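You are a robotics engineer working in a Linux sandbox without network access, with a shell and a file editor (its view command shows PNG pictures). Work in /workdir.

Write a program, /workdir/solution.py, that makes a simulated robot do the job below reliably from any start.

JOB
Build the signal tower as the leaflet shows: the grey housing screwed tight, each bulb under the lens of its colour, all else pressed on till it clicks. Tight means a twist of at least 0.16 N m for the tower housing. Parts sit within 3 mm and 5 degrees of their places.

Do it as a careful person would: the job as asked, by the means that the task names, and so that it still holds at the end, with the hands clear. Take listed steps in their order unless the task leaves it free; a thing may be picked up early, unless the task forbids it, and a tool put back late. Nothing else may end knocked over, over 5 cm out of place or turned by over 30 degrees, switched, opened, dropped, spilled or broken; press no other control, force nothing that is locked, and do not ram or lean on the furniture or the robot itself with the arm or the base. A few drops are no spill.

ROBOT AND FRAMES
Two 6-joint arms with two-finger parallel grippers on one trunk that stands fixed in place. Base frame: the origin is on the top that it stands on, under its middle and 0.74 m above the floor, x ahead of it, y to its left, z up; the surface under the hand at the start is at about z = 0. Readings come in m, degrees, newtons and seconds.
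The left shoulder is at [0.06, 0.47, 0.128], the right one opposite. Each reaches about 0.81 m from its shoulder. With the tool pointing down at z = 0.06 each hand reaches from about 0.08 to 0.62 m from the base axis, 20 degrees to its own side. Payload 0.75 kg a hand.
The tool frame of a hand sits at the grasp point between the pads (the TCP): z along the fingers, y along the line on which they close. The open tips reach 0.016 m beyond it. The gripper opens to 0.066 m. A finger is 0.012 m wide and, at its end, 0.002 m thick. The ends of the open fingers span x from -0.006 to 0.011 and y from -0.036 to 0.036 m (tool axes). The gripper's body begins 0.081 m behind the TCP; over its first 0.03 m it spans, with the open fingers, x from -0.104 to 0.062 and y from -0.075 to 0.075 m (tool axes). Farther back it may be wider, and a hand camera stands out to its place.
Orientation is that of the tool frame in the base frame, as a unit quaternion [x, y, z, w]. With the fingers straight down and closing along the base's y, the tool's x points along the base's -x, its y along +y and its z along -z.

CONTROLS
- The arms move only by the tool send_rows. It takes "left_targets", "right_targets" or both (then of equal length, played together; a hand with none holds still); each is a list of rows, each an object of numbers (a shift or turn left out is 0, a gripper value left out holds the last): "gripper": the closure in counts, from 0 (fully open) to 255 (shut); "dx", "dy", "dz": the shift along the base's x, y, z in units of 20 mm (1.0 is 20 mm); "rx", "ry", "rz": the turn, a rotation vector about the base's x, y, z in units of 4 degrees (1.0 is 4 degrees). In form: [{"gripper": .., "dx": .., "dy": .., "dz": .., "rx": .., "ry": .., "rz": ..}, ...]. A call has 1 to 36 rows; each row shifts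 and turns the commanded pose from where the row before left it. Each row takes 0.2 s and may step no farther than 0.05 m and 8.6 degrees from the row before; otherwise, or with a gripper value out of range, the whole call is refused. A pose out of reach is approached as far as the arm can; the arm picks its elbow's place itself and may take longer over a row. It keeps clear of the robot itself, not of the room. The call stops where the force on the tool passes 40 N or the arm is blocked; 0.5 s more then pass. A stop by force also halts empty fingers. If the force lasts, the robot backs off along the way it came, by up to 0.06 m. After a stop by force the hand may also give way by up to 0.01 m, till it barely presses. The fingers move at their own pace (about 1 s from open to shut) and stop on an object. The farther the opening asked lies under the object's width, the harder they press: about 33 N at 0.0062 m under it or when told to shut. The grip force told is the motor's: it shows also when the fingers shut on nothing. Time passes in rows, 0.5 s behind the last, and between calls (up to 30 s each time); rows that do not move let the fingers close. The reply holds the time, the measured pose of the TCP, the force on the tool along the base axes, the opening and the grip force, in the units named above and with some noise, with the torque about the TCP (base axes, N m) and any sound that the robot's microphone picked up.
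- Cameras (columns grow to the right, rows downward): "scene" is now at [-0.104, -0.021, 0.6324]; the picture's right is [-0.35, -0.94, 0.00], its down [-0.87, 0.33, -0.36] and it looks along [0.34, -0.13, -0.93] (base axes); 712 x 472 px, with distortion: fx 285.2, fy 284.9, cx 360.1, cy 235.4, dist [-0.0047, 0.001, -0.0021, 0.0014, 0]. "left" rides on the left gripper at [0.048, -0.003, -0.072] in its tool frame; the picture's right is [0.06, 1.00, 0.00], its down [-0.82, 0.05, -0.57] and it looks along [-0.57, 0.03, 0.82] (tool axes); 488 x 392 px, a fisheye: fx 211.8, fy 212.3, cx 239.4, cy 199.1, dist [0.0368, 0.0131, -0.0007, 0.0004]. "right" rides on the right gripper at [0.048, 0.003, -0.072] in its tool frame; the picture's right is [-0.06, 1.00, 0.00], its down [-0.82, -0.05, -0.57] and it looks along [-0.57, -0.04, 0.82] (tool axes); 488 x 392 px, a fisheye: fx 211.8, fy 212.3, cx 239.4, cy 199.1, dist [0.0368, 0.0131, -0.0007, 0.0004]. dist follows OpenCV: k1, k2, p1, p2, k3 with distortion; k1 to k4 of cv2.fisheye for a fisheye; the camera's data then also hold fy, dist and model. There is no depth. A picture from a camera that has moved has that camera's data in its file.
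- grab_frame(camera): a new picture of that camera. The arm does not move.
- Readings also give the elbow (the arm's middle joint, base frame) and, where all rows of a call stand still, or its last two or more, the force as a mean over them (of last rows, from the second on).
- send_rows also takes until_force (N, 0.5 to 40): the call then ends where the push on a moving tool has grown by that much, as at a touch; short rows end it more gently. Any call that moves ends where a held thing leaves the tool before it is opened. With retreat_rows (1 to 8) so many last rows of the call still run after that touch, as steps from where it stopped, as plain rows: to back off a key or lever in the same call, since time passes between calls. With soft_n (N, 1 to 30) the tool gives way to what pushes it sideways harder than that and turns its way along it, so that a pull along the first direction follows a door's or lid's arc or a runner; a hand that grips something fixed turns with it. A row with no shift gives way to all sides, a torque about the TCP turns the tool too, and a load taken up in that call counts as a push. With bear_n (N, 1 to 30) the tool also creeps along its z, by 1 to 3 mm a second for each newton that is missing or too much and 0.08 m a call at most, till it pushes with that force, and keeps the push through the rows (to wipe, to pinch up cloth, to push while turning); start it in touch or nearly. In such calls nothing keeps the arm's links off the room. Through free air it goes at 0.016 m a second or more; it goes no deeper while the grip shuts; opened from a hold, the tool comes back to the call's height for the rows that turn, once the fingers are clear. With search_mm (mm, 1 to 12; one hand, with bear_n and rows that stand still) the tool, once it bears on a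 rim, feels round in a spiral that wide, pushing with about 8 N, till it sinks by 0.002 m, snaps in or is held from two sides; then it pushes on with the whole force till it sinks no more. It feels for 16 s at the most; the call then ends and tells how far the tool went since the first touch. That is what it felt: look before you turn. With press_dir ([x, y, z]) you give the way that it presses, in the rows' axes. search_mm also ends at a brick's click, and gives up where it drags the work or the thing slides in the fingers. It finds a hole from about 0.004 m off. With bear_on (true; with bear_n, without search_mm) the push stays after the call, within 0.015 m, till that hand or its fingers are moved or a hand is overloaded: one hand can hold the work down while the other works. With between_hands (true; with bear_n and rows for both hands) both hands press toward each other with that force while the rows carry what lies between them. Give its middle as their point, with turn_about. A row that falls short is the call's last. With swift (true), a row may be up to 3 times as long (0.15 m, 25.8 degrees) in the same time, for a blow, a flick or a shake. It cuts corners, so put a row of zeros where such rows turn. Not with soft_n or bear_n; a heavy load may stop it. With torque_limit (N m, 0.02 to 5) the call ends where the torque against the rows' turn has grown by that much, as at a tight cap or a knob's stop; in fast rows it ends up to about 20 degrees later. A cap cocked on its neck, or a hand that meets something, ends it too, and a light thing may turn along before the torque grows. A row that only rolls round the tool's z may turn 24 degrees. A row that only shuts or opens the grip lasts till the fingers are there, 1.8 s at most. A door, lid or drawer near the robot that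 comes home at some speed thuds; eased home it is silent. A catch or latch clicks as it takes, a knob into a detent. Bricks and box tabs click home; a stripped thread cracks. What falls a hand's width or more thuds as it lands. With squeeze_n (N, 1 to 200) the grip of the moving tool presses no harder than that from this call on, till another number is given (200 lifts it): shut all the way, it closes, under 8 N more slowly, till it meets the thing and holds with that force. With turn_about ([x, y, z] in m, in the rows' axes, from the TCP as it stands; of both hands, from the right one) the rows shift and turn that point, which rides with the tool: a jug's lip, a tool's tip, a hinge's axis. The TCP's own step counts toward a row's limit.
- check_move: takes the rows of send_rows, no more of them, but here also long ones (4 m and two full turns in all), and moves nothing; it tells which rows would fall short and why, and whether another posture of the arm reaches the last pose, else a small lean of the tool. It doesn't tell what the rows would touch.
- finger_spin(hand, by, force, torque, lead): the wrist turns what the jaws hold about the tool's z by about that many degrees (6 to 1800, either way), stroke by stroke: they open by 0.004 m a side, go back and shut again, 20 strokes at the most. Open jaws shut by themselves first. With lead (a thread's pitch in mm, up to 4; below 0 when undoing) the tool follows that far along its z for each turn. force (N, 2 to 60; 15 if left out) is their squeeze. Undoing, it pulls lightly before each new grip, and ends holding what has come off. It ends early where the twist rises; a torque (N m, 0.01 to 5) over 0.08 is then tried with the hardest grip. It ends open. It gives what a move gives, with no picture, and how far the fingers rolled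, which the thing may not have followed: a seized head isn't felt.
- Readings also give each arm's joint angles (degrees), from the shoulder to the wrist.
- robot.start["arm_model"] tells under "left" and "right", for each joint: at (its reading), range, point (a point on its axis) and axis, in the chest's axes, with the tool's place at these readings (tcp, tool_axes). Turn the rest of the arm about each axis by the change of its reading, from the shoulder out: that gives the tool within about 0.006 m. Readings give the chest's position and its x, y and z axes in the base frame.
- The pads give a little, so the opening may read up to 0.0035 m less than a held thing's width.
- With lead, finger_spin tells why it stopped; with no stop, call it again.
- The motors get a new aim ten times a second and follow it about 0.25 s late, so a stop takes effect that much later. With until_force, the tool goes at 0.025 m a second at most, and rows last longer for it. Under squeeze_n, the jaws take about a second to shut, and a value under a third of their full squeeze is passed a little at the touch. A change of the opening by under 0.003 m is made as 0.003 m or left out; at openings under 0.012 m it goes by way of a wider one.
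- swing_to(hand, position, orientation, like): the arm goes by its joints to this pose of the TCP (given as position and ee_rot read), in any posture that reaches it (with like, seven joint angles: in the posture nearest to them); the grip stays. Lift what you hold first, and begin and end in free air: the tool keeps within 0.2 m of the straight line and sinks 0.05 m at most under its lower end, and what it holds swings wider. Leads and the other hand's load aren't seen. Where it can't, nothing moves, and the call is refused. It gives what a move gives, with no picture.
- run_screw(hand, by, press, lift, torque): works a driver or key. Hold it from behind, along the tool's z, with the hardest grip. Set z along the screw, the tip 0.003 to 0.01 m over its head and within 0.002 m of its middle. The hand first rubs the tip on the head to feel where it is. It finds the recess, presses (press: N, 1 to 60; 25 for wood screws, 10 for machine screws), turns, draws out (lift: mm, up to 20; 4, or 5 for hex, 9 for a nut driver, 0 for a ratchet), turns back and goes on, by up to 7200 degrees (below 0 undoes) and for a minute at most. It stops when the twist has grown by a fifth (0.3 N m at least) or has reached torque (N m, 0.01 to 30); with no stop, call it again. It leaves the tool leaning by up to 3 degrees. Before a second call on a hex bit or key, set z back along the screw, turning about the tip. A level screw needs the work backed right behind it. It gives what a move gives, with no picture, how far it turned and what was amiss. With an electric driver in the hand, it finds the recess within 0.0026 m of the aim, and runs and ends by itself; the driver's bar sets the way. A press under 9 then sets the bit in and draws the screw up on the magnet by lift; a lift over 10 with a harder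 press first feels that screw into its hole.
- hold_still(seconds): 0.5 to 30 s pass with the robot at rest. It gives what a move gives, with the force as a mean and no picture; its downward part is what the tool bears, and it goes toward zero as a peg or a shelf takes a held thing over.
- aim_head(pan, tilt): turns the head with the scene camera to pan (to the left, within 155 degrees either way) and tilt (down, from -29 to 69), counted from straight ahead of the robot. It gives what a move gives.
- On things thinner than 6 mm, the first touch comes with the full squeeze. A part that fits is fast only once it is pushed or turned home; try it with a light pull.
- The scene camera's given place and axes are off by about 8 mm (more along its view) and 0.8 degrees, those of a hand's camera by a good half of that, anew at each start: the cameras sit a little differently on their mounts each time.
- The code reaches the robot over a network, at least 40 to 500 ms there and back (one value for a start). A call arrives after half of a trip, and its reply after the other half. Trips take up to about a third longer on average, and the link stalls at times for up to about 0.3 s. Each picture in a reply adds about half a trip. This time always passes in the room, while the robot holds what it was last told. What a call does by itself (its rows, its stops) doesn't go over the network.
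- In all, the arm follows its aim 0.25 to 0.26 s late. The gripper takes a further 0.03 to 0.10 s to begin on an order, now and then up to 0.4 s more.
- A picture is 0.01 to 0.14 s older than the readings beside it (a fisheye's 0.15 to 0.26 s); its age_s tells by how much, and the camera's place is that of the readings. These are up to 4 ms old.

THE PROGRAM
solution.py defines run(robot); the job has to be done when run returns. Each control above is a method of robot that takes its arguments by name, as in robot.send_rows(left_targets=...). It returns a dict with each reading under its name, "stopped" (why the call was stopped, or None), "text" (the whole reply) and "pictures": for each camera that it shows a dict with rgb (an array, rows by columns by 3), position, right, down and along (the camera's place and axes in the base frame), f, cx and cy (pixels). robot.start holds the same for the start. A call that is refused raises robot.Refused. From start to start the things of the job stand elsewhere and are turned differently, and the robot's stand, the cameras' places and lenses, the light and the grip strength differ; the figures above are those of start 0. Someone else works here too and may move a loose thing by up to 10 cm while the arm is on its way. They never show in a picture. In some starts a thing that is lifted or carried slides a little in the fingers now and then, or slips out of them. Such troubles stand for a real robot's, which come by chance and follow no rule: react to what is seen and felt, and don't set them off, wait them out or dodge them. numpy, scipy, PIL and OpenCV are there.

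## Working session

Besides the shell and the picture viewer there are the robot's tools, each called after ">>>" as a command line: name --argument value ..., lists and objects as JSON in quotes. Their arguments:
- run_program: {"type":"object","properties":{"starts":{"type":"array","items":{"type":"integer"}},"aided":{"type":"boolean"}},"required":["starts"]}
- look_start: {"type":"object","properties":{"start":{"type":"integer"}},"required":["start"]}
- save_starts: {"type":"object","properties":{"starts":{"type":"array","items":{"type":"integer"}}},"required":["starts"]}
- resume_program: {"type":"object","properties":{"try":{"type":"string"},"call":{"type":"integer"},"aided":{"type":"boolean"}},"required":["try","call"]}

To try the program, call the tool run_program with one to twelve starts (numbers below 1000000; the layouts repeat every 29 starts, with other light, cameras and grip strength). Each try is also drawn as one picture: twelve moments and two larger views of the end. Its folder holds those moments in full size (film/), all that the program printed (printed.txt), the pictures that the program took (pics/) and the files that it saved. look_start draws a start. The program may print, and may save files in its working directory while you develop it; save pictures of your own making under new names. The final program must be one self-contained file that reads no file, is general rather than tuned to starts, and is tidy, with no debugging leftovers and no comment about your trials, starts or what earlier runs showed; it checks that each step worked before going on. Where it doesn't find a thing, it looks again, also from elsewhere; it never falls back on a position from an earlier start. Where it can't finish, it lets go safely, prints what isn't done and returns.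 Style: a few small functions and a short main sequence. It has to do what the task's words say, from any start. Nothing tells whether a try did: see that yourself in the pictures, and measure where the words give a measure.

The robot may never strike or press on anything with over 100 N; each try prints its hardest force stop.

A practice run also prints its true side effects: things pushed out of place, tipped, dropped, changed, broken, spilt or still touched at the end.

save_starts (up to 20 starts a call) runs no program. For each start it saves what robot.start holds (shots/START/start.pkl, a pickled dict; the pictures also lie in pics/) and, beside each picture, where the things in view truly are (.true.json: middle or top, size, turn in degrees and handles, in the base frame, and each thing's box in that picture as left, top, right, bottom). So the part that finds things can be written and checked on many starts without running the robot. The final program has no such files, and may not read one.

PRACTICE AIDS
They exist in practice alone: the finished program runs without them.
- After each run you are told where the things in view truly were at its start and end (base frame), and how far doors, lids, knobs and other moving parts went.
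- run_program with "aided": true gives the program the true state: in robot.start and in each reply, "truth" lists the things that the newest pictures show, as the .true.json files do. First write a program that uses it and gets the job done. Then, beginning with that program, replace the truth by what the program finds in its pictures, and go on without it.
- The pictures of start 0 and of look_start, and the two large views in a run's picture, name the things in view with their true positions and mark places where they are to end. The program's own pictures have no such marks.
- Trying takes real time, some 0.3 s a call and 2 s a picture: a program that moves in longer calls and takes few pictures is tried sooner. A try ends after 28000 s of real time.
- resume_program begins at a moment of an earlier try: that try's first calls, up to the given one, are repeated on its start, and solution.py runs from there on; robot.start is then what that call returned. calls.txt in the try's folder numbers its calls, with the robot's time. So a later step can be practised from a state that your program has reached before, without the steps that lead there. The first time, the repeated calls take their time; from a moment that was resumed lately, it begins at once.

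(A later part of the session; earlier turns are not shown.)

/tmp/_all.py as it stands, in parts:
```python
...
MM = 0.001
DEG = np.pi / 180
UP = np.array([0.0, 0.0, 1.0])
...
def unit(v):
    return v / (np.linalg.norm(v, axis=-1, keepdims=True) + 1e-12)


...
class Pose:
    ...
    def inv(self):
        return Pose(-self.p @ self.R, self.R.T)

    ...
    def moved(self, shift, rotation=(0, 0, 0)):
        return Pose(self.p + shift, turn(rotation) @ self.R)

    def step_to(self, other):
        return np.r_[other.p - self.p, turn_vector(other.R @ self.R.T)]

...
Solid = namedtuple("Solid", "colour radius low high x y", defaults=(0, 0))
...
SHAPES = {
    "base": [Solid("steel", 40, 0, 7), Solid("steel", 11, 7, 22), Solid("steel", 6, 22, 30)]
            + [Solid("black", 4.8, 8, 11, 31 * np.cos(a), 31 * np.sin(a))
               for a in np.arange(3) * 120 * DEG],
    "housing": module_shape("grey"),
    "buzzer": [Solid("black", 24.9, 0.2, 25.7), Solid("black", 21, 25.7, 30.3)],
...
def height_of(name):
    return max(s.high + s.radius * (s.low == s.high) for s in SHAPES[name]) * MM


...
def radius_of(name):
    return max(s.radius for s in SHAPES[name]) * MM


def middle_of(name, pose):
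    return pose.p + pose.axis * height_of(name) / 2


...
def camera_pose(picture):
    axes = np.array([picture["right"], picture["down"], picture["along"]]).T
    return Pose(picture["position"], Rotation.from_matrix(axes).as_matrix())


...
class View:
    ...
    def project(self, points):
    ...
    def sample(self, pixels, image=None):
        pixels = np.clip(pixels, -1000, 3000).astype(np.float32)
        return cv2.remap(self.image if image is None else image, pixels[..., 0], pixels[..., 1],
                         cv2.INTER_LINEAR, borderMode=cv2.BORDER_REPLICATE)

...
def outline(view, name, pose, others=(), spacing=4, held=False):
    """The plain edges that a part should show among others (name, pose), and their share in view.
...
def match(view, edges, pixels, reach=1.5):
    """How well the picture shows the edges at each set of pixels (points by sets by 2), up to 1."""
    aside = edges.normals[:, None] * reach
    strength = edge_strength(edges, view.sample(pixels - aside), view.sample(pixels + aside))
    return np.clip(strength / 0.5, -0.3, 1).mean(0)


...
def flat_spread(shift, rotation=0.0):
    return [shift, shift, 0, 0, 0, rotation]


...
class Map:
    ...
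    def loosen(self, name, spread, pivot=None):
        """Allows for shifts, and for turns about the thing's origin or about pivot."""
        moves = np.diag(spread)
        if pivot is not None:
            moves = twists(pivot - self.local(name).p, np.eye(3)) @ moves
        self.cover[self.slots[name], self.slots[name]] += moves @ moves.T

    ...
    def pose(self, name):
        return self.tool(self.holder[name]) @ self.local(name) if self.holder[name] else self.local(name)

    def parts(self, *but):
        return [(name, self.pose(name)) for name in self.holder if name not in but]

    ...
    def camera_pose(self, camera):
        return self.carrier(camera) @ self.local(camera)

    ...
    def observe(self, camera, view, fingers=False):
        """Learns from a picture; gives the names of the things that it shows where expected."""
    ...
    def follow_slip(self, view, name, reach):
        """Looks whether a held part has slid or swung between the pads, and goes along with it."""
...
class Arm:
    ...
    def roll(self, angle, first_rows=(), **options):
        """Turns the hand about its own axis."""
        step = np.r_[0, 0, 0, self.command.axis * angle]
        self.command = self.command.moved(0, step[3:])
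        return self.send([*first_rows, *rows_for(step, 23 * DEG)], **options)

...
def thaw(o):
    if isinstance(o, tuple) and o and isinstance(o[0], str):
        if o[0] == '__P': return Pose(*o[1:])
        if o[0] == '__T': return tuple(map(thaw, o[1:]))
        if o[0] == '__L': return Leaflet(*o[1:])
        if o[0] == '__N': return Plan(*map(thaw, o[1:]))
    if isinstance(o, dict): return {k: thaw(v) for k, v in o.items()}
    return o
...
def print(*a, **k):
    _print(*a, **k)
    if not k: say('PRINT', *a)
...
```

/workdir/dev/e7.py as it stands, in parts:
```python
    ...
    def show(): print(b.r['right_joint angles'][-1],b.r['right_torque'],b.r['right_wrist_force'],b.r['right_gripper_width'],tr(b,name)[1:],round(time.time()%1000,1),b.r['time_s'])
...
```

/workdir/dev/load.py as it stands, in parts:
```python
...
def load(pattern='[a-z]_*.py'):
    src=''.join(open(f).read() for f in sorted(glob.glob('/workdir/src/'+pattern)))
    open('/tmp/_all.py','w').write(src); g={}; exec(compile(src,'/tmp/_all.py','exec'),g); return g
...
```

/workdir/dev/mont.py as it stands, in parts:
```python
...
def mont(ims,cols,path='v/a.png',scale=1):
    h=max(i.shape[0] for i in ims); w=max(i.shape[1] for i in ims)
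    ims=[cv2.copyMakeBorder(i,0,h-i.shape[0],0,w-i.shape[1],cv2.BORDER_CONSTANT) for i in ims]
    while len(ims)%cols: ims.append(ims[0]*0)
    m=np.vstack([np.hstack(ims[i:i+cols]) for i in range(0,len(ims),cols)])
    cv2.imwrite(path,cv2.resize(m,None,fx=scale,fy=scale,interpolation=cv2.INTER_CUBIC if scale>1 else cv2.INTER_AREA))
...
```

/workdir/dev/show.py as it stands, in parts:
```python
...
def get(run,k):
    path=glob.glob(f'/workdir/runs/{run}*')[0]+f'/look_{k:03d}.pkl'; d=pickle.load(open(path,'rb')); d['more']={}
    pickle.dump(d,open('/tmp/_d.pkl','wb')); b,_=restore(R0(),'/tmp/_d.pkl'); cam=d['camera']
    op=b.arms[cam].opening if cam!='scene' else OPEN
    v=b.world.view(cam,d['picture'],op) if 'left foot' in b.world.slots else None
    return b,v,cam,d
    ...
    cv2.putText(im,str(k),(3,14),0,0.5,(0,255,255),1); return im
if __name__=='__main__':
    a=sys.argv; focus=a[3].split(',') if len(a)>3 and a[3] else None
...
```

View /workdir/v/a.png

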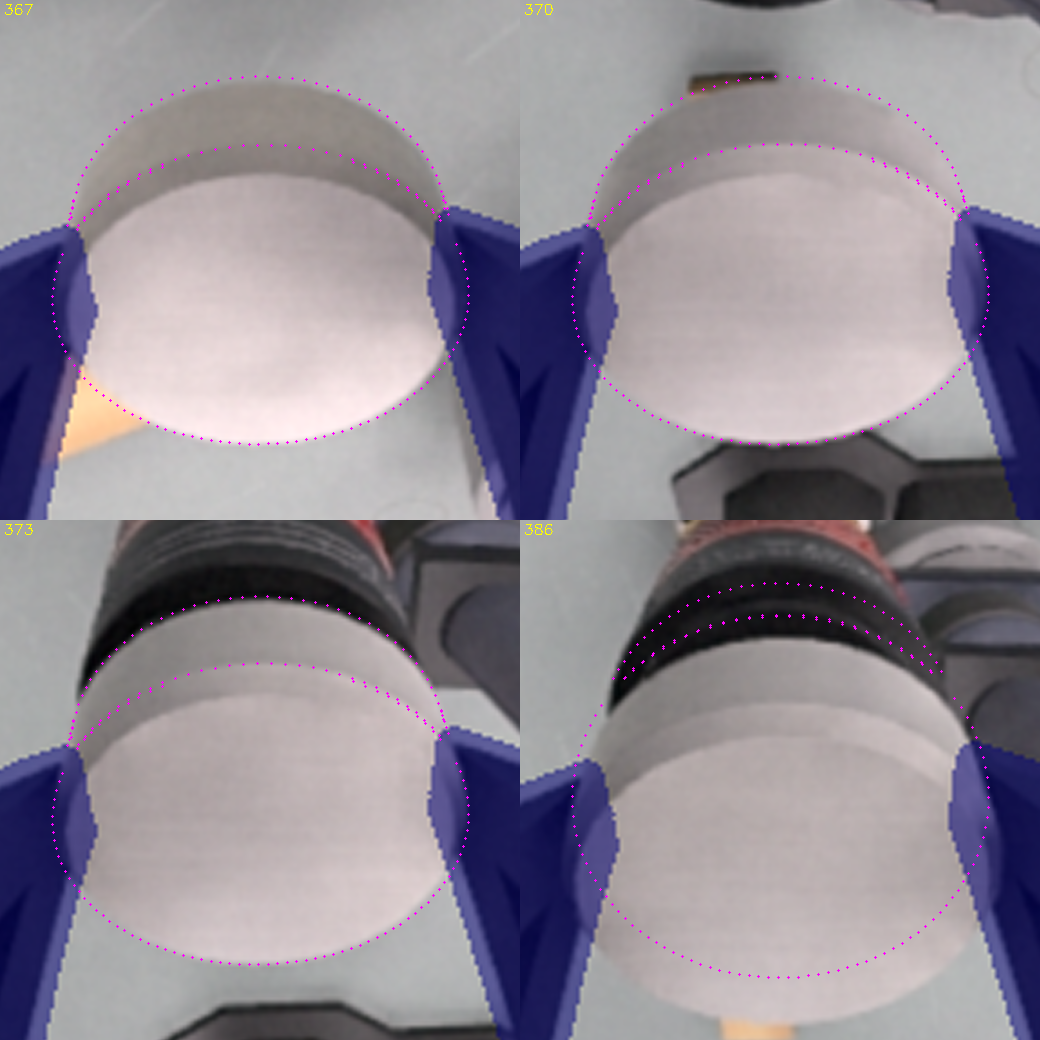

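```bash
cd /workdir && cat src/b_vision.py
```

```text
# ---------------------------------------------------------------- pictures

# Outline of one finger as its camera sees it (tool axes, y from the pad): outer edge, tip, inner.
FINGER_EDGE = np.array([[17.2, 21.9, -31], [8, 0.6, 16.2], [-1.5, -0.1, 14.5],
                        [-26.7, 6.9, -54]]) * MM
FINGER_ROOT = np.array([[-30, 12, -75], [30, 45, -72], [34, 27, -42], [24, 26, -31]]) * MM

Edges = namedtuple("Edges", "points pixels normals contrast colours", defaults=(None, None))


def camera_pose(picture):
    axes = np.array([picture["right"], picture["down"], picture["along"]]).T
    return Pose(picture["position"], Rotation.from_matrix(axes).as_matrix())


def finger_points(points, side, opening):
    return points * [1, side, 1] + [0, side * opening / 2, 0]


def tint(rgb):
    """A colour in terms that count its hue for more than its brightness."""
    grey = np.mean(rgb, axis=-1, keepdims=True)
    return np.concatenate([(rgb - grey) / (grey + 0.3), 0.3 * grey], axis=-1)


class View:
    """A picture, with colours relative to the table top, and the pose of its camera."""

    def __init__(self, camera, picture, pose):
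        self.camera, self.pose = camera, pose
        self.focal = np.array([picture["f"], picture["fy"]])
        self.centre = np.array([picture["cx"], picture["cy"]])
        self.dist = np.array(picture["dist"], float)
        self.fisheye = picture["model"] == "fisheye"
        rgb = picture["rgb"].astype(np.float32)
        self.hidden = np.ones(rgb.shape[:2], np.uint8)
        self.hidden[4:-4, 4:-4] = 0
        if self.fisheye:
            rows, columns = np.indices(self.hidden.shape)
            self.hidden[np.hypot(columns - self.centre[0], rows - self.centre[1]) > 235] = 1
        self.margin = self.hidden.copy()
        self.image = cv2.GaussianBlur(rgb / self.table_colour(rgb), (0, 0), 0.6)

    def table_colour(self, rgb):
        pixels = grid(np.arange(8, rgb.shape[1], 8.0), np.arange(8, rgb.shape[0], 8.0))
        spots = self.on_plane(pixels, 0)
        colours = self.sample(pixels[None], rgb)[0]
        good = (spots[:, 0] > -0.05) & (spots[:, 0] < 0.45) & (abs(spots[:, 1]) < 0.55)
        good &= self.shows(pixels) & (colours[:, 1] > 90)
        good &= np.ptp(colours, axis=1) < 0.3 * colours[:, 1]
        return np.median(colours[good] if good.sum() > 20 else colours, axis=0) + 1

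    def project(self, points):
        x, y, z = np.moveaxis((points - self.pose.p) @ self.pose.R, -1, 0)
        k = self.dist
        if self.fisheye:
            r = np.hypot(x, y) + 1e-12
            angle = np.arctan2(r, z)
            gain = angle * np.polyval([k[3], k[2], k[1], k[0], 1], angle ** 2) / r
            return np.stack([x * gain, y * gain], -1) * self.focal + self.centre
        x, y = x / np.maximum(z, 0.01), y / np.maximum(z, 0.01)
        rr = x * x + y * y
        gain = np.polyval([k[4], k[1], k[0], 1], rr)
        u = x * gain + 2 * k[2] * x * y + k[3] * (rr + 2 * x * x)
        v = y * gain + 2 * k[3] * x * y + k[2] * (rr + 2 * y * y)
        return np.stack([u, v], -1) * self.focal + self.centre

    def rays(self, pixels):
        flat = ((np.reshape(pixels, (-1, 1, 2)) - self.centre) / self.focal).astype(float)
        undistort = cv2.fisheye.undistortPoints if self.fisheye else cv2.undistortPoints
        flat = undistort(flat, np.eye(3), self.dist).reshape(-1, 2)
        return unit(np.c_[flat, np.ones(len(flat))]) @ self.pose.R.T

    def on_plane(self, pixels, height):
        rays = self.rays(pixels)
        return self.pose.p + rays * (self.pose.p[2] - height) / np.maximum(-rays[:, 2:], 1e-3)

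    def sample(self, pixels, image=None):
        pixels = np.clip(pixels, -1000, 3000).astype(np.float32)
        return cv2.remap(self.image if image is None else image, pixels[..., 0], pixels[..., 1],
                         cv2.INTER_LINEAR, borderMode=cv2.BORDER_REPLICATE)

    def shows(self, pixels, held=False):
        return self.sample(pixels[None], self.margin if held else self.hidden)[0] == 0

    def hide_fingers(self, tool, opening):
        corners = np.vstack([FINGER_EDGE, FINGER_ROOT, FINGER_EDGE[:1]])
        ring = np.vstack([np.linspace(a, b, 8) for a, b in zip(corners, corners[1:])])
        for side in (-1, 1):
            pixels = self.project(tool @ finger_points(ring, side, opening))
            polygon = [np.round(pixels).astype(np.int32)]
            cv2.fillPoly(self.hidden, polygon, 1)
            cv2.polylines(self.hidden, polygon, True, 1, 7)
        self.hidden[int(self.project(tool @ [-0.03, 0, -0.06])[1]):] = 1

    def hide_balls(self, centres, radii):
        sizes = 1.2 * radii * self.focal[0] / np.linalg.norm(centres - self.pose.p, axis=1)
        for pixel, size in zip(self.project(centres).clip(-9999, 9999), sizes):
            cv2.circle(self.hidden, pixel.astype(int).tolist(), int(size), 1, -1)

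    @cached_property
    def nearest_colour(self):
        known = tint(np.float32(list(COLOURS.values())))
        return (tint(self.image) @ known.T - (known ** 2).sum(1) / 2).argmax(-1)

    def mask_of(self, *colours):
        """The pixels that are nearest to one of these colours."""
        mask = np.isin(self.nearest_colour, [list(COLOURS).index(c) for c in colours])
        return (mask & (self.hidden == 0)).astype(np.uint8)


def contour(solid, eye, spacing):
    """Points and tangents on the lines that may bound a solid as seen from eye."""
    middle = np.array([solid.x, solid.y, solid.low], float)
    angles = np.linspace(0, 2 * np.pi, max(12, int(6.3 * solid.radius / spacing)), endpoint=False)
    sight = eye - middle
    if solid.low == solid.high:
        first = unit(np.cross(sight, [0.3, 0.5, 0.1]))
        out = np.c_[np.cos(angles), np.sin(angles)] @ [first, np.cross(unit(sight), first)]
        slant = solid.radius / np.linalg.norm(sight)
        points = middle + solid.radius * (out * np.sqrt(1 - slant ** 2) + unit(sight) * slant)
        return points, np.cross(unit(sight), out)
    out = np.c_[np.cos(angles), np.sin(angles), 0 * angles]
    length = solid.high - solid.low
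    levels = [0, length] if length > 1 else [length]
    points = [middle + solid.radius * out + UP * level for level in levels]
    tangents = [np.cross(UP, out)] * len(levels)
    if length > 1 and np.hypot(*sight[:2]) > 1.05 * solid.radius:
        levels = np.linspace(0, length, int(length / spacing) + 3)[1:-1, None]
        for side in (-1, 1):
            a = bearing(sight) + side * np.arccos(solid.radius / np.hypot(*sight[:2]))
            points.append(middle + solid.radius * np.array([np.cos(a), np.sin(a), 0]) + UP * levels)
            tangents.append(UP + 0 * levels)
    return np.vstack(points), np.vstack(tangents)


def depth_of_hit(solid, eye, rays):
    """How far each ray goes from eye till it meets the solid."""
    start = eye - [solid.x, solid.y, solid.low]
    ball = solid.low == solid.high
    axes = slice(0, 3 if ball else 2)
    a = (rays[:, axes] ** 2).sum(1) + 1e-12
    b = rays[:, axes] @ start[axes]
    square = b * b - a * (start[axes] @ start[axes] - solid.radius ** 2)
    enter, leave = (-b - np.sqrt(abs(square))) / a, (-b + np.sqrt(abs(square))) / a
    if not ball:
        ends = (np.array([[0], [solid.high - solid.low]]) - start[2]) / (rays[:, 2] + 1e-12)
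        enter, leave = np.maximum(enter, ends.min(0)), np.minimum(leave, ends.max(0))
    return np.where((square > 0) & (enter < leave) & (enter > 0), enter, np.inf)


def in_line(eye, name, pose, other, where):
    """Whether the other part may hide this one, or show behind it."""
    def cone(thing, at):
        sight = middle_of(thing, at) - eye
        size = np.hypot(radius_of(thing), height_of(thing) / 2)
        return unit(sight), np.arcsin(min(1, size / np.linalg.norm(sight)))
    (a, width), (b, other_width) = cone(name, pose), cone(other, where)
    return a @ b > np.cos(width + other_width)


def outline(view, name, pose, others=(), spacing=4, held=False):
    """The plain edges that a part should show among others (name, pose), and their share in view.

    A held part shows before the fingers, in any light: its edges have no expected contrast."""
    eye = view.pose.p
    pixel = np.linalg.norm(middle_of(name, pose) - eye) / view.focal[0]
    pieces = [contour(s, pose.inv @ eye / MM, spacing * pixel / MM) for s in SHAPES[name]]
    owner = np.repeat(np.arange(len(pieces)), [len(p) for p, _ in pieces])
    points = pose @ (np.vstack([p for p, _ in pieces]) * MM)
    across = unit(np.cross(np.vstack([t for _, t in pieces]) @ pose.R.T, points - eye))
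    asides = np.array([0.3 * MM, -0.3 * MM, 1.9 * pixel, -1.9 * pixel])
    rays = unit((points + across * asides[:, None, None]).reshape(-1, 3) - eye)
    depths, colours = [], []
    for thing, where in [(name, pose), *(o for o in others if in_line(eye, name, pose, *o))]:
        for solid in SHAPES[thing]:
            depths.append(depth_of_hit(solid, where.inv @ eye / MM, rays @ where.R) * MM)
            colours.append(COLOURS[solid.colour])
    depths = np.array(depths + [np.full(len(rays), 9.0)])
    hit, depth = depths.argmin(0).reshape(4, -1), depths.min(0).reshape(4, -1)
    shades = np.array(colours + [(9, 9, 9) if held else COLOURS["table"]])[hit]
    flip, index = (hit[0] == owner).astype(int), np.arange(len(points))
    contrast = shades[1 - flip, index] - shades[flip, index]
    good = (hit[1 - flip, index] == owner) & (np.linalg.norm(contrast, axis=1) > 0.155)
    good &= depth[flip, index] > np.linalg.norm(points - eye, axis=1) - 4 * MM
    good &= (abs(shades[:2] - shades[2:]) < 0.2).all((0, 2))
    pixels = view.project(points)
    normals = unit(view.project(points + across * (1 - 2 * flip[:, None]) * 1e-4) - pixels)
    shown = good & view.shows(pixels, held)
    edges = Edges(*(a[shown] for a in (points, pixels, normals, contrast, shades[1 - flip, index])))
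    return edges._replace(contrast=None) if held else edges, shown.sum() / (good.sum() + 1)


def finger_outline(view, tool, opening):
    points, outward = [], []
    for side in (-1, 1):
        corners = tool @ finger_points(FINGER_EDGE, side, opening)
        for k, shares in enumerate([np.linspace(0.1, 0.95, 14), [0.3, 0.5, 0.7],
                                    np.linspace(0.04, 0.6, 14)]):
            along = corners[k + 1] - corners[k]
            points.append(corners[k] + np.outer(shares, along))
            outward.append(side * unit(np.cross(points[-1] - view.pose.p, along)))
    points, outward = np.vstack(points), np.vstack(outward)
    pixels = view.project(points)
    contrast = np.tile(np.subtract(COLOURS["black"], COLOURS["table"]), (len(points), 1))
    return Edges(points, pixels, unit(view.project(points + outward * 1e-4) - pixels), contrast)


def edge_strength(edges, inner, outer):
    """The change of colour (points by sets by 3) as a share of the expected one; hue counts most."""
    if edges.contrast is None:
        return np.linalg.norm(inner - outer, axis=-1) / (inner + outer + 0.25).mean(-1) * 2.2
    weights = edges.contrast - 0.75 * edges.contrast.mean(1, keepdims=True)
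    weights /= (weights * edges.contrast).sum(1, keepdims=True)
    return np.einsum("psc,pc->ps", inner - outer, weights)


def match(view, edges, pixels, reach=1.5):
    """How well the picture shows the edges at each set of pixels (points by sets by 2), up to 1."""
    aside = edges.normals[:, None] * reach
    strength = edge_strength(edges, view.sample(pixels - aside), view.sample(pixels + aside))
    return np.clip(strength / 0.5, -0.3, 1).mean(0)


def colour_match(view, edges):
    """The share of the edges that have about the right colour on their inner side."""
    seen = view.sample((edges.pixels - 2 * edges.normals)[None])[0]
    return np.mean(np.linalg.norm(tint(seen) - tint(edges.colours), axis=1) < 0.3)


def search(view, name, pose, span, others=(), scales=(1,)):
    """The best score and pose of a part within span pixels of where pose shows it."""
    steps = np.arange(-span, span + 0.1, 1.5 if view.fisheye else 1.0)
    shifts = grid(steps, steps)
    best = (0.0, pose)
    sight = middle_of(name, pose) - view.pose.p
    for scale in scales:
        trial = pose.moved(sight * (scale - 1))
        edges, shown = outline(view, name, trial, others, 5 if view.fisheye else 2.5)
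        if shown < 0.35 or len(edges.points) < 10:
            continue
        scores = match(view, edges, edges.pixels[:, None] + shifts)
        if scores.max() > best[0]:
            ray = view.rays(view.project(view.pose.p + sight) + shifts[scores.argmax()])[0]
            best = (scores.max(), pose.moved(ray * np.linalg.norm(sight) * scale - sight))
    return best


def measure(view, edges, reach):
    """How far along its normal each edge really lies, in pixels, and how clear it is."""
    def peak(values, index):
        before, at, after = (values[np.arange(len(index)), index + k] for k in (-1, 0, 1))
        bend = np.minimum(before - 2 * at + after, -1e-9)
        return np.clip(0.25 * (before - after) / bend, -0.3, 0.3), at

    def profile(steps):
        return view.sample(edges.pixels[:, None] + edges.normals[:, None] * steps[..., None])

    steps = np.arange(-reach - 1.5, reach + 1.6, 0.5)
    colours = profile(steps[None])
    drop, steps = edge_strength(edges, colours[:, :-4], colours[:, 4:]), steps[2:-2]
    inner = drop[:, 1:-1]
    merit = np.sqrt(np.clip(inner, 0, 1)) * np.exp(-0.5 * (steps[1:-1] / reach) ** 2)
    merit *= (inner >= drop[:, 2:]) & (inner > drop[:, :-2])
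    index = merit.argmax(1) + 1
    rest, strength = peak(drop, index)
    offsets = steps[index] + rest
    clear = np.clip((strength - 0.08) / 0.2, 0, 1) * (merit.max(1) > 0)
    if reach <= 2:
        steps = np.arange(-2, 2.1, 0.5)
        colours = profile(offsets[:, None] + steps)
        change = np.linalg.norm(colours[:, 2:] - colours[:, :-2], axis=2)
        index = change[:, 1:-1].argmax(1) + 1
        offsets = offsets + steps[index + 1] + peak(change, index)[0]
    return offsets, clear


def sensitivity(view, edges):
    """Pixels that each edge moves along its normal for a shift and a turn about the origin."""
    slope = np.stack([((view.project(edges.points + e * 1e-5) - edges.pixels) * edges.normals).sum(1)
                      for e in np.eye(3)], 1) / 1e-5
    return np.c_[slope, np.cross(edges.points, slope)]
```

```bash
cd /workdir && python3 - <<'E'
import json,glob
for s in (0,5):
    for t in json.load(open(f'shots/{s}/pics/000_scene.true.json'))['things']:
        if any(k in t['name'] for k in ('cover','block','bulb','buzzer')): print(s,{k:v for k,v in t.items() if k!='box'})
E
for r in runs/02[4-7]*; do echo $r $(grep -c . $r/out.txt) $(grep -E "LOOK (left|right).*cov:" $r/out.txt | awk '{print $1}' | tr -d '#' | tail -14| tr '\n' ' '); done
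```

```text
0 {'name': 'green bulb', 'centre': [0.267, 0.174, 0.008], 'size': [0.016, 0.016, 0.034], 'yaw': 125.0, 'tilt': 90, 'foot_top_z': [0.0, 0.016]}
0 {'name': 'yellow bulb', 'centre': [0.318, 0.194, 0.008], 'size': [0.016, 0.016, 0.034], 'yaw': -87.0, 'tilt': 90, 'foot_top_z': [0.0, 0.016]}
0 {'name': 'red bulb', 'centre': [0.247, 0.095, 0.008], 'size': [0.016, 0.016, 0.034], 'yaw': 133.0, 'tilt': 90, 'foot_top_z': [0.0, 0.016]}
0 {'name': 'tower buzzer', 'centre': [0.093, 0.245, 0.016], 'size': [0.05, 0.05, 0.031], 'yaw': 70.0, 'tilt': 0, 'foot_top_z': [0.0, 0.031]}
0 {'name': 'tower cover', 'centre': [0.303, -0.003, 0.009], 'size': [0.05, 0.05, 0.017], 'yaw': 44.0, 'tilt': 0, 'foot_top_z': [0.0, 0.017]}
0 {'name': 'bulb block', 'centre': [0.19, 0.165, 0.008], 'size': [0.14, 0.04, 0.016], 'yaw': -90.0, 'tilt': 0, 'foot_top_z': [0.0, 0.016]}
5 {'name': 'green bulb', 'centre': [0.22, 0.166, 0.008], 'size': [0.016, 0.016, 0.034], 'yaw': -87.0, 'tilt': 90, 'foot_top_z': [0.0, 0.016]}
5 {'name': 'yellow bulb', 'centre': [0.292, 0.186, 0.008], 'size': [0.016, 0.016, 0.034], 'yaw': -42.0, 'tilt': 90, 'foot_top_z': [0.0, 0.016]}
5 {'name': 'red bulb', 'centre': [0.206, 0.455, 0.008], 'size': [0.016, 0.016, 0.034], 'yaw': -133.0, 'tilt': 90, 'foot_top_z': [0.0, 0.016]}
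5 {'name': 'tower buzzer', 'centre': [0.062, 0.187, 0.016], 'size': [0.05, 0.05, 0.031], 'yaw': 82.0, 'tilt': 0, 'foot_top_z': [0.0, 0.031]}
5 {'name': 'tower cover', 'centre': [0.121, -0.173, 0.009], 'size': [0.05, 0.05, 0.017], 'yaw': 3.0, 'tilt': 0, 'foot_top_z': [0.0, 0.017]}
5 {'name': 'bulb block', 'centre': [0.19, 0.315, 0.008], 'size': [0.14, 0.04, 0.016], 'yaw': -90.0, 'tilt': 0, 'foot_top_z': [0.0, 0.016]}
runs/024_start31 602 131 211 217 257 259 261 264 321 323 328 331 334 338 350
runs/024_start44 343 6 8 10 12 15 17 21 67
runs/025_start31 67 353 364 374
runs/026_start8 29
runs/027_start37 841 398 414 425 436 438 445 448 450 455 458 461 464 477 479
runs/027_start43 274 36 83 85 89 92 94 96 122 124 132
runs/027_start73 613 242 259 266 281 311 313 327 329 332 335 338 341 349 352
```

```bash
cd /workdir && cat > dev/cov.py <<'E'
import sys; sys.argv=sys.argv[:1]+sys.argv[1:]
exec(open('dev/show.py').read().split("if __name__")[0])
shape=eval(sys.argv[1]) if len(sys.argv)>1 else None
if shape: SHAPES['cover']=shape
ims=[]
for run,k in [('027_start37',356),('027_start37',359),('027_start37',461),('027_start37',477),('027_start73',327),('027_start73',335),('027_start73',338),('027_start73',349),('027_start73',352)]:
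    b,v,cam,d=get(run,k); w=b.world; a=thaw(d['after'])
    vars(w).update(a); v.pose=w.camera_pose(cam)
    p=w.pose('cover'); c=v.project(middle_of('cover',p)); r=0.033*v.focal[0]/np.linalg.norm(middle_of('cover',p)-v.pose.p)
    S=400; sc=S/(2*r); M=np.array([[sc,0,S/2-c[0]*sc],[0,sc,S/2-c[1]*sc]])
    im=cv2.warpAffine(d['picture']['rgb'][...,::-1].copy(),M,(S,S),flags=cv2.INTER_CUBIC).astype(float)
    lo,hi=np.percentile(im[120:280,120:280],[1,99]); im=np.clip((im-lo+35)/(hi-lo+45)*255,0,255).astype(np.uint8)
    e=outline(v,'cover',p,spacing=6,held=True)[0]
    for q in e.pixels: cv2.circle(im,tuple(np.round(q*sc+M[:,2]).astype(int).tolist()),1,(255,0,255),-1)
    cv2.putText(im,f'{run[4:]} {k}',(3,14),0,0.5,(0,255,255),1); ims.append(im)
mont(ims,3)
E
python3 dev/cov.py
```

```text
(no output)
```

View /workdir/v/a.png

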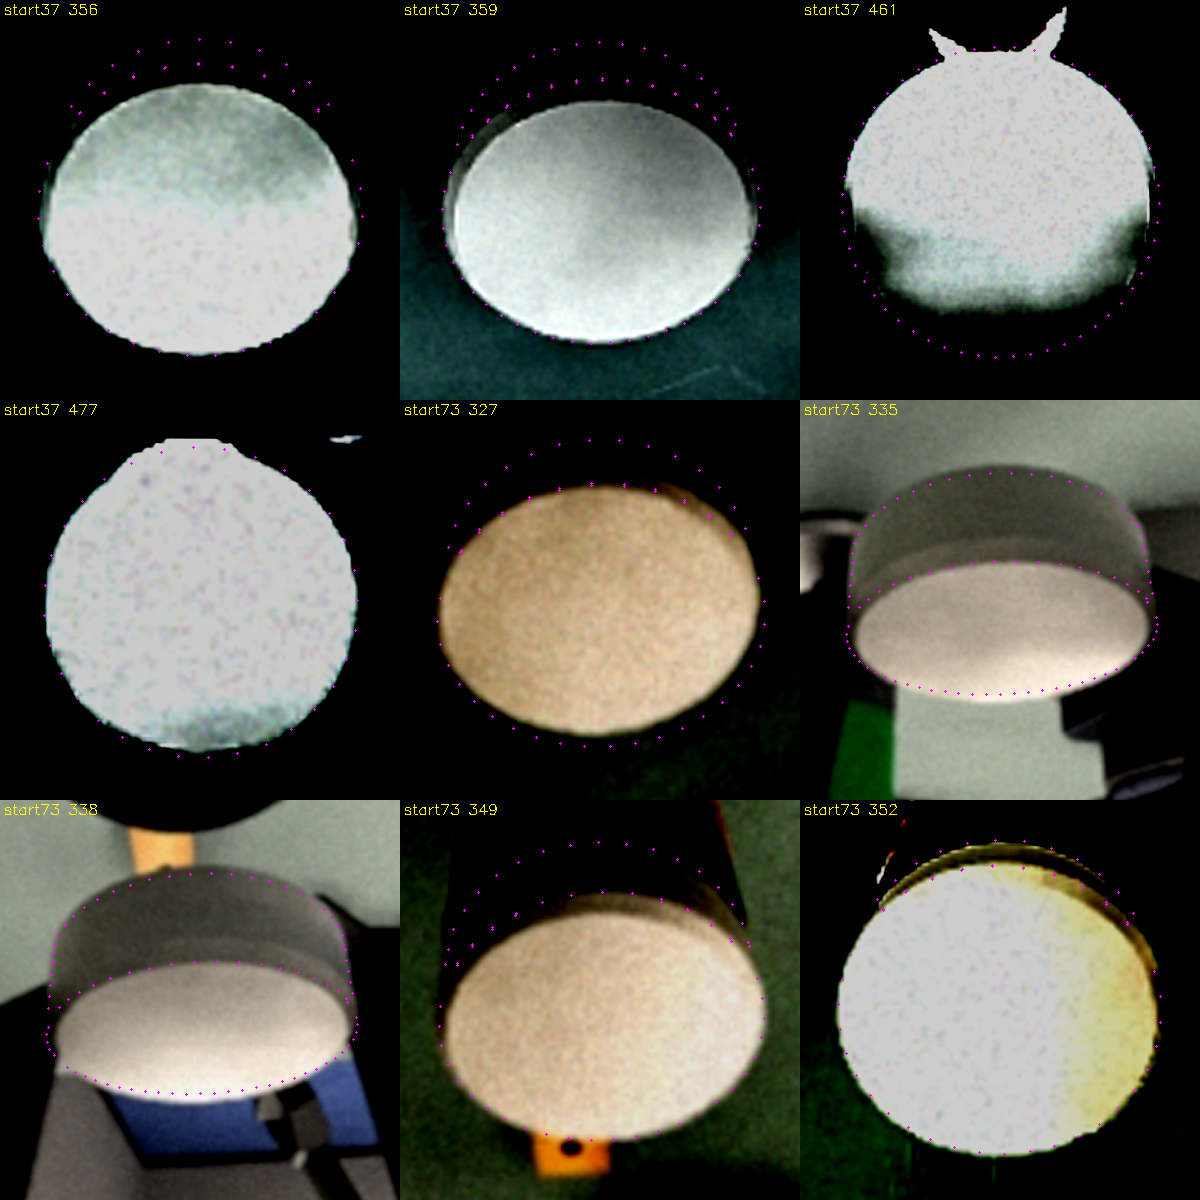

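```bash
cd /workdir && cat > dev/cov2.py <<'E'
import sys
exec(open('dev/show.py').read().split("if __name__")[0])
from scipy.optimize import least_squares
L=[('027_start37',356),('027_start37',359),('027_start37',367),('027_start37',370),('027_start37',373),('027_start73',327),('027_start73',335),('027_start73',338),('027_start73',349)]
D=[]
for run,k in L:
    b,v,cam,d=get(run,k); w=b.world
    if k!=373: vars(w).update(thaw(d['after']))
    v.pose=w.camera_pose(cam); D.append((v,w.pose('cover'),cv2.GaussianBlur(d['picture']['rgb'].astype(np.float32),(0,0),0.6),bool(w.holder['cover'])))
A=np.linspace(0,2*np.pi,90,endpoint=False); O=np.c_[np.cos(A),np.sin(A),0*A]
def circles(x,i):
    v,p,_,held=D[i]; rw,zs,rt,zt=x[:4]; q=x[4+5*i:9+5*i]; p=p.moved(q[:3]*MM,[q[3]*DEG,q[4]*DEG,0])
    return p,[p@((O*r+UP*z)*MM) for r,z in ((rw,0),(rw,zs),(rt,zt))]
x=np.r_[24.8,13,23.2,16.8,np.zeros(5*len(D))]
for it,reach in enumerate((3,2.5,2,1.5,1.5,1.5)):
    obs=[]
    for i,(v,_,im,held) in enumerate(D):
        p,C=circles(x,i); eye=p.inv@v.pose.p; near=(O@eye)>0.03
        for j,c in enumerate(C):
            px=v.project(c); t=unit(np.roll(px,-1,0)-np.roll(px,1,0)); n=np.c_[t[:,1],-t[:,0]]
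            st=np.arange(-reach-0.5,reach+0.51,0.25); col=v.sample(px[:,None]+n[:,None]*st[:,None],im); g=np.linalg.norm(col[:,4:]-col[:,:-4],axis=2); k=g.argmax(1)
            ok=(k>0)&(k<g.shape[1]-1)&(g.max(1)>3.5)&(near|(j==2))
            obs.append((i,j,ok,px+n*st[2:-2][k][:,None],n))
    def res(x):
        r=[]
        for i,j,ok,t,n in obs: r.append(((D[i][0].project(circles(x,i)[1][j])-t)*n).sum(1)[ok])
        q=x[4:].reshape(-1,5); pri=[q[i]/([2,2,2,2,2] if D[i][3] else [2,2,0.4,0.3,0.3]) for i in range(len(D))]
        return np.r_[np.concatenate(r),np.concatenate(pri)]
    x=least_squares(res,x,loss='soft_l1',f_scale=0.3).x; print(x[:4],np.median(abs(res(x))))
print(x[4:].reshape(-1,5))
ims=[]
for i,(v,_,im,held) in enumerate(D):
    p,C=circles(x,i); c=v.project(middle_of('cover',p)); r=0.033*v.focal[0]/np.linalg.norm(middle_of('cover',p)-v.pose.p)
    S=330; sc=S/(2*r); M=np.array([[sc,0,S/2-c[0]*sc],[0,sc,S/2-c[1]*sc]]); o=cv2.warpAffine(im[...,::-1].copy(),M,(S,S),flags=cv2.INTER_CUBIC).clip(0,255).astype(np.uint8)
    for cc in C:
        for q in v.project(cc)[::3]: cv2.circle(o,tuple(np.round(q*sc+M[:,2]).astype(int).tolist()),1,(255,0,255),-1)
    ims.append(o)
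mont(ims,3)
E
python3 dev/cov2.py
```

```text
[25.12 12.49 23.28 15.54] 0.275054124179214
[25.36 12.57 23.33 15.13] 0.22781761512815865
[25.41 12.66 23.33 15.14] 0.231672487349404
[25.41 12.7  23.32 15.14] 0.2327097427388295
[25.41 12.67 23.32 15.12] 0.2361010785809513
[25.42 12.68 23.32 15.11] 0.23767165469831972
[[-1.42  0.9   0.5   0.04  0.17]
 [-2.03  1.15 -0.41  0.   -0.04]
 [-2.2   1.38 -0.24  0.07 -0.22]
 [ 0.08  2.11  0.32 -0.59 -0.03]
 [ 0.13  2.01  0.36 -0.74  0.04]
 [ 1.34  0.04 -0.07 -0.11 -0.14]
 [-0.95  1.63  0.95  3.61  2.13]
 [ 0.02  2.02  1.03  4.49  0.03]
 [ 0.37  1.35  1.21 -0.57  0.06]]
```

View /workdir/v/a.png

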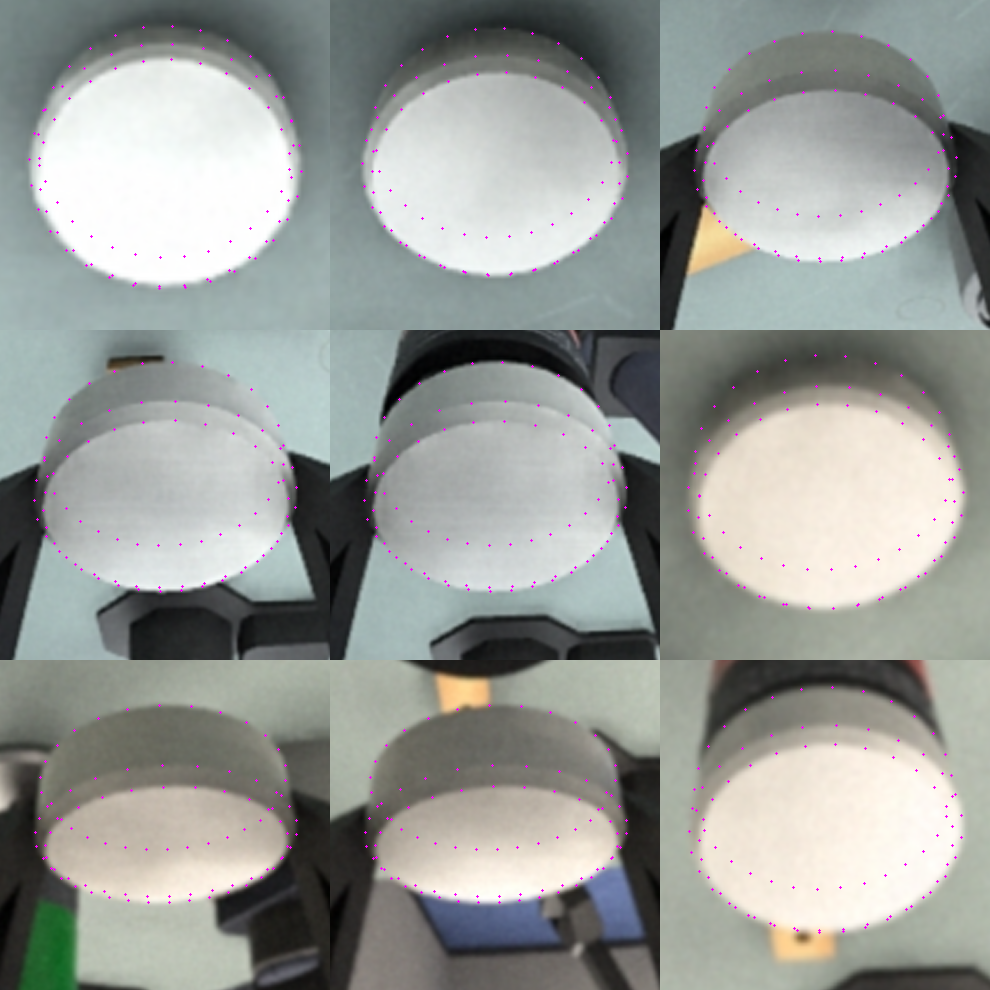

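```bash
cd /workdir && cat dev/t_survey.py | head -40; cat > dev/cov3.py <<'E'
import sys,re
exec(open('dev/show.py').read().split("if __name__")[0])
V={'old':(SHAPES['cover'],0.8),
 'new':([Solid("ivory",25,1.5,14.2),Solid("ivory",23,14.2,16.5),Solid("white",23,16.5,16.6)],0.8),
 'new.4':([Solid("ivory",25,1.5,14.2),Solid("ivory",23,14.2,16.5),Solid("white",23,16.5,16.6)],0.4)}
_b=bloom_of
for run in sys.argv[1:]:
    ks=[int(m[1]) for l in open(glob.glob(f'runs/{run}*')[0]+'/out.txt') if (m:=re.match(r' *#(\d+) LOOK (left|right)',l))]
    for k in ks:
        out=[]
        for tag,(sh,bl) in V.items():
            SHAPES['cover']=sh; height_of.cache_clear(); radius_of.cache_clear()
            bloom_of=lambda v,n,bl=bl:(bl if n=='cover' and v.fisheye else _b(v,n))
            b,v,cam,d=get(run,k); w=b.world
            if 'cover' not in w.holder or np.linalg.norm(w.pose('cover').p-v.pose.p)>0.2 or outline(v,'cover',w.pose('cover'),w.parts('cover'),held=bool(w.holder['cover']))[1]<0.4: break
            p0=w.pose('cover')
            if w.holder['cover']: w.follow_slip(v,'cover',8)
            else: w.loosen('cover',flat_spread(0.003))
            s=w.observe(cam,v).get('cover',0); st=p0.step_to(w.pose('cover'))
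            out.append('%s %.2f %s %4.1f°'%(tag,s,np.round(st[:3]*1e3,1),np.linalg.norm(st[3:])/DEG))
        if out: print(run[4:],k,'H' if w.holder['cover'] else ' ',' | '.join(out))
E
python3 dev/cov3.py 027_start37 027_start73 2>&1 | tail -70
```

```text
import sys; sys.path.insert(0,'dev'); from load import *; from mont import mont
import numpy as np,time
g=load(); globals().update(g)
ORDER=["green lens","yellow lens","red lens","housing","buzzer","cover","base","green bulb","yellow bulb","red bulb"]
def tname(n): return 'tower '+n if n in('housing','buzzer','cover') else n
for s in eval(sys.argv[1]):
    st=pickle.load(open(f'shots/{s}/start.pkl','rb')); m=Map(st); t0=time.time(); v=m.view('scene',st['pictures']['scene'])
    T={t['name']:t for t in json.load(open(f'shots/{s}/pics/000_scene.true.json'))['things']}
    L=find_leaflet(v); B=find_block(v); out=[]
    tl=T.get('signal tower leaflet')
    if L and tl:
        d=np.array(tl['centre'][:2])-L.middle; out.append('L %d %d %d w%d'%(1000*d@L.back,1000*d@L.along,np.degrees(bearing(L.back))-90-tl['yaw'],L.half_width*1000))
    if B and 'bulb block' in T: out.append('B %d'%(1000*apart(B[2],T['bulb block']['centre'])))
    found=[]
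    for n in ORDER:
        sc,p=hunt(v,n,found,L)
        if sc>0.5: found.append((n,p))
        if n=='base': out.append('base %.2f %s %d'%(sc,np.round(p.p[:2],2),np.degrees(bearing(p.R[:,0]))))
        elif tname(n) in T:
            e=1000*apart(middle_of(n,p),T[tname(n)]['centre']) if p else 999
            out.append('%s%.2f/%d'%('' if e<34 and sc>0.75 else '!'+n+' ',sc,e))
        else: out.append('(%.2f)'%sc)
    print(s,'|'.join(out),'%.1fs'%(time.time()-t0))
start37 114   old 0.92 [ 1.9  1.  -0. ]  0.0° | new 0.74 [ 1.3  0.1 -0. ]  0.0° | new.4 0.75 [1.4 0.2 0. ]  0.0°
start37 239   old 1.00 [ 2.5 -0.5  0. ]  0.0° | new 1.00 [ 1.4 -0.2  0. ]  0.0° | new.4 1.00 [ 1.4 -0.2  0. ]  0.0°
start37 241   old 0.91 [ 2.7 -0.6 -0. ]  0.0° | new 0.99 [ 1.6 -0.3 -0. ]  0.0° | new.4 0.99 [ 1.6 -0.3 -0. ]  0.0°
start37 246   old 0.65 [ 2.9 -0.9 -0. ]  0.0° | new 0.93 [ 2.2 -0.3 -0. ]  0.0° | new.4 0.93 [ 2.2 -0.3 -0. ]  0.0°
start37 249   old 1.00 [2.3 0.1 0. ]  0.0° | new 1.00 [1.2 0.4 0. ]  0.0° | new.4 1.00 [1.2 0.3 0. ]  0.0°
start37 356   old 0.81 [ 0.1  1.  -0. ]  0.0° | new 1.00 [ 1.4 -0.3 -0. ]  0.0° | new.4 1.00 [ 1.4 -0.3 -0. ]  0.0°
start37 359   old 0.67 [-2.3  0.9 -0. ]  0.0° | new 0.99 [-0.3  0.1 -0. ]  0.0° | new.4 0.99 [-0.3  0.1  0. ]  0.0°
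start37 364   old 0.54 [-3.5  1.1  0. ]  0.0° | new 0.85 [-1.3  0.8  0. ]  0.0° | new.4 0.85 [-1.3  0.8  0. ]  0.0°
start37 367 H old 0.58 [0.1 0.  0.4]  0.2° | new 0.87 [-1.3  0.9 -0.5]  0.1° | new.4 0.87 [-1.1  0.8 -0.2]  0.2°
start37 370 H old 0.59 [-0.2  0.5 -0.4]  0.3° | new 0.68 [-0.1  1.7 -0.7]  0.3° | new.4 0.68 [-0.1  1.4 -0.4]  0.4°
start37 373 H old 0.81 [-0.1 -0.1 -2.3] 12.2° | new 0.72 [-0.1  1.2 -0.6]  0.6° | new.4 0.71 [-0.1  0.9 -0.2]  0.7°
start37 386 H old 0.62 [-0.1  1.9  1. ]  0.2° | new 0.58 [-0.1 -0.4  1.5]  0.7° | new.4 0.58 [-0.1 -0.2  0.4]  0.7°
start37 398 H old 0.56 [-0.  -0.1 -0.3]  0.6° | new 0.59 [-0.1 -2.4 -0.9]  0.7° | new.4 0.59 [-0.1 -2.5 -0.8]  0.8°
start37 414 H old 0.55 [-0.1  0.1 -0.1]  0.2° | new 0.59 [-0.1 -2.5 -0.9]  2.0° | new.4 0.59 [-0.1 -2.6 -0.9]  2.1°
start37 425 H old 0.67 [ 0.  -0.1 -0.2]  0.5° | new 0.70 [ 0.1 -0.1  3. ]  6.9° | new.4 0.69 [ 0.   0.3 -0.1]  5.5°
start37 436 H old 0.54 [-1.1  0.9  3.6]  1.7° | new 0.78 [ 0.8 -0.2  6.3]  6.3° | new.4 0.78 [ 0.7 -0.2  6.3]  6.3°
start37 438 H old 0.83 [-0.   0.  -0.5] 13.0° | new 0.73 [ 0.3 -0.2  1.4]  2.2° | new.4 0.83 [ 1.4 -0.8  3.1]  4.6°
start37 445   old 1.00 [-3.3  2.8  0. ]  0.0° | new 1.00 [-4.4  3.6  0. ]  0.0° | new.4 1.00 [-4.4  3.6  0. ]  0.0°
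start37 448   old 1.00 [-1.4  0.5  0. ]  0.0° | new 0.89 [-0.7  1.1  0. ]  0.0° | new.4 0.90 [-0.7  1.1  0. ]  0.0°
start37 450   old 1.00 [-0.2 -0.1  0. ]  0.0° | new 0.91 [0.3 0.4 0. ]  0.0° | new.4 0.91 [0.3 0.4 0. ]  0.0°
start37 455   old 0.96 [ 0.  -0.3  0. ]  0.0° | new 0.85 [0.5 0.2 0. ]  0.0° | new.4 0.85 [0.5 0.2 0. ]  0.0°
start37 458 H old 0.76 [0.2 0.2 0.1]  0.1° | new 0.73 [0.6 0.6 0.2]  0.1° | new.4 0.74 [0.6 0.6 0.1]  0.1°
start37 461 H old 0.73 [-0.6 -0.  -0.4]  0.1° | new 0.63 [ 0.3 -0.   0.1]  0.0° | new.4 0.66 [-1.7 -0.1 -0.1]  0.3°
start37 464 H old 0.66 [ 0.1  0.  -0.2]  0.0° | new 0.71 [-0.8 -0.  -0.2]  0.5° | new.4 0.71 [-0.9 -0.  -0.1]  0.4°
start37 477   old 0.99 [-0.5 -0.   0.3]  0.0° | new 0.80 [0.3 0.1 0.4]  0.0° | new.4 0.81 [0.3 0.1 0.8]  0.0°
start37 479   old 0.75 [-0.6  0.7 -2. ]  0.7° | new 0.75 [ 0.3 -0.5  0.1]  0.1° | new.4 0.75 [ 0.3 -0.5  0.2]  0.1°
start73 311   old 0.88 [-0.3 -2.4  0. ]  0.0° | new 0.90 [ 1.  -1.9  0. ]  0.0° | new.4 0.90 [ 1.  -1.9  0. ]  0.0°
start73 313   old 0.69 [-1.6  1.4  0. ]  0.0° | new 0.84 [0.4 0.8 0. ]  0.0° | new.4 0.85 [0.3 0.8 0. ]  0.0°
start73 315   old 0.54 [-2.1  1.4  0. ]  0.0° | new 0.69 [0.  0.5 0. ]  0.0° | new.4 0.70 [0.1 0.5 0. ]  0.0°
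start73 321   old 0.00 [0.  0.1 0. ]  0.0° | new 0.00 [-0.   0.1  0. ]  0.0° | new.4 0.00 [0.  0.1 0. ]  0.0°
start73 327   old 0.81 [-0.4 -1.   0. ]  0.0° | new 0.88 [ 1.4 -1.3  0. ]  0.0° | new.4 0.88 [ 1.4 -1.3  0. ]  0.0°
start73 329   old 0.71 [ 1.5 -2.1  0. ]  0.0° | new 0.83 [ 1.8 -1.3  0. ]  0.0° | new.4 0.83 [ 1.8 -1.3  0. ]  0.0°
start73 332   old 0.00 [-0. -0.  0.]  0.0° | new 0.75 [ 2.  -0.5  0. ]  0.0° | new.4 0.75 [ 2.  -0.5  0. ]  0.0°
start73 335 H old 0.64 [ 0.4 -0.9 -0.6]  3.9° | new 0.91 [ 0.1 -0.3 -0.6]  0.2° | new.4 0.91 [ 0.1 -0.3 -0.6]  0.2°
start73 338 H old 0.72 [0.4 0.  0.1]  0.2° | new 0.96 [0.4 1.  0.1]  4.1° | new.4 0.96 [0.4 1.  0.1]  4.1°
start73 341 H old 0.67 [-0.2  0.1  0.1]  0.1° | new 0.94 [-0.2  1.  -0. ]  4.2° | new.4 0.94 [-0.2  0.9  0. ]  4.2°
start73 349   old 0.88 [-0.  -0.9 -0.8]  0.6° | new 0.81 [ 0.3 -0.4 -0.1]  0.1° | new.4 0.81 [ 0.3 -0.5 -0. ]  0.1°
start73 352   old 0.96 [-0.3  1.2  0.4]  0.5° | new 0.75 [0.3 0.3 0.3]  0.2° | new.4 0.75 [0.3 0.4 0.4]  0.2°
```

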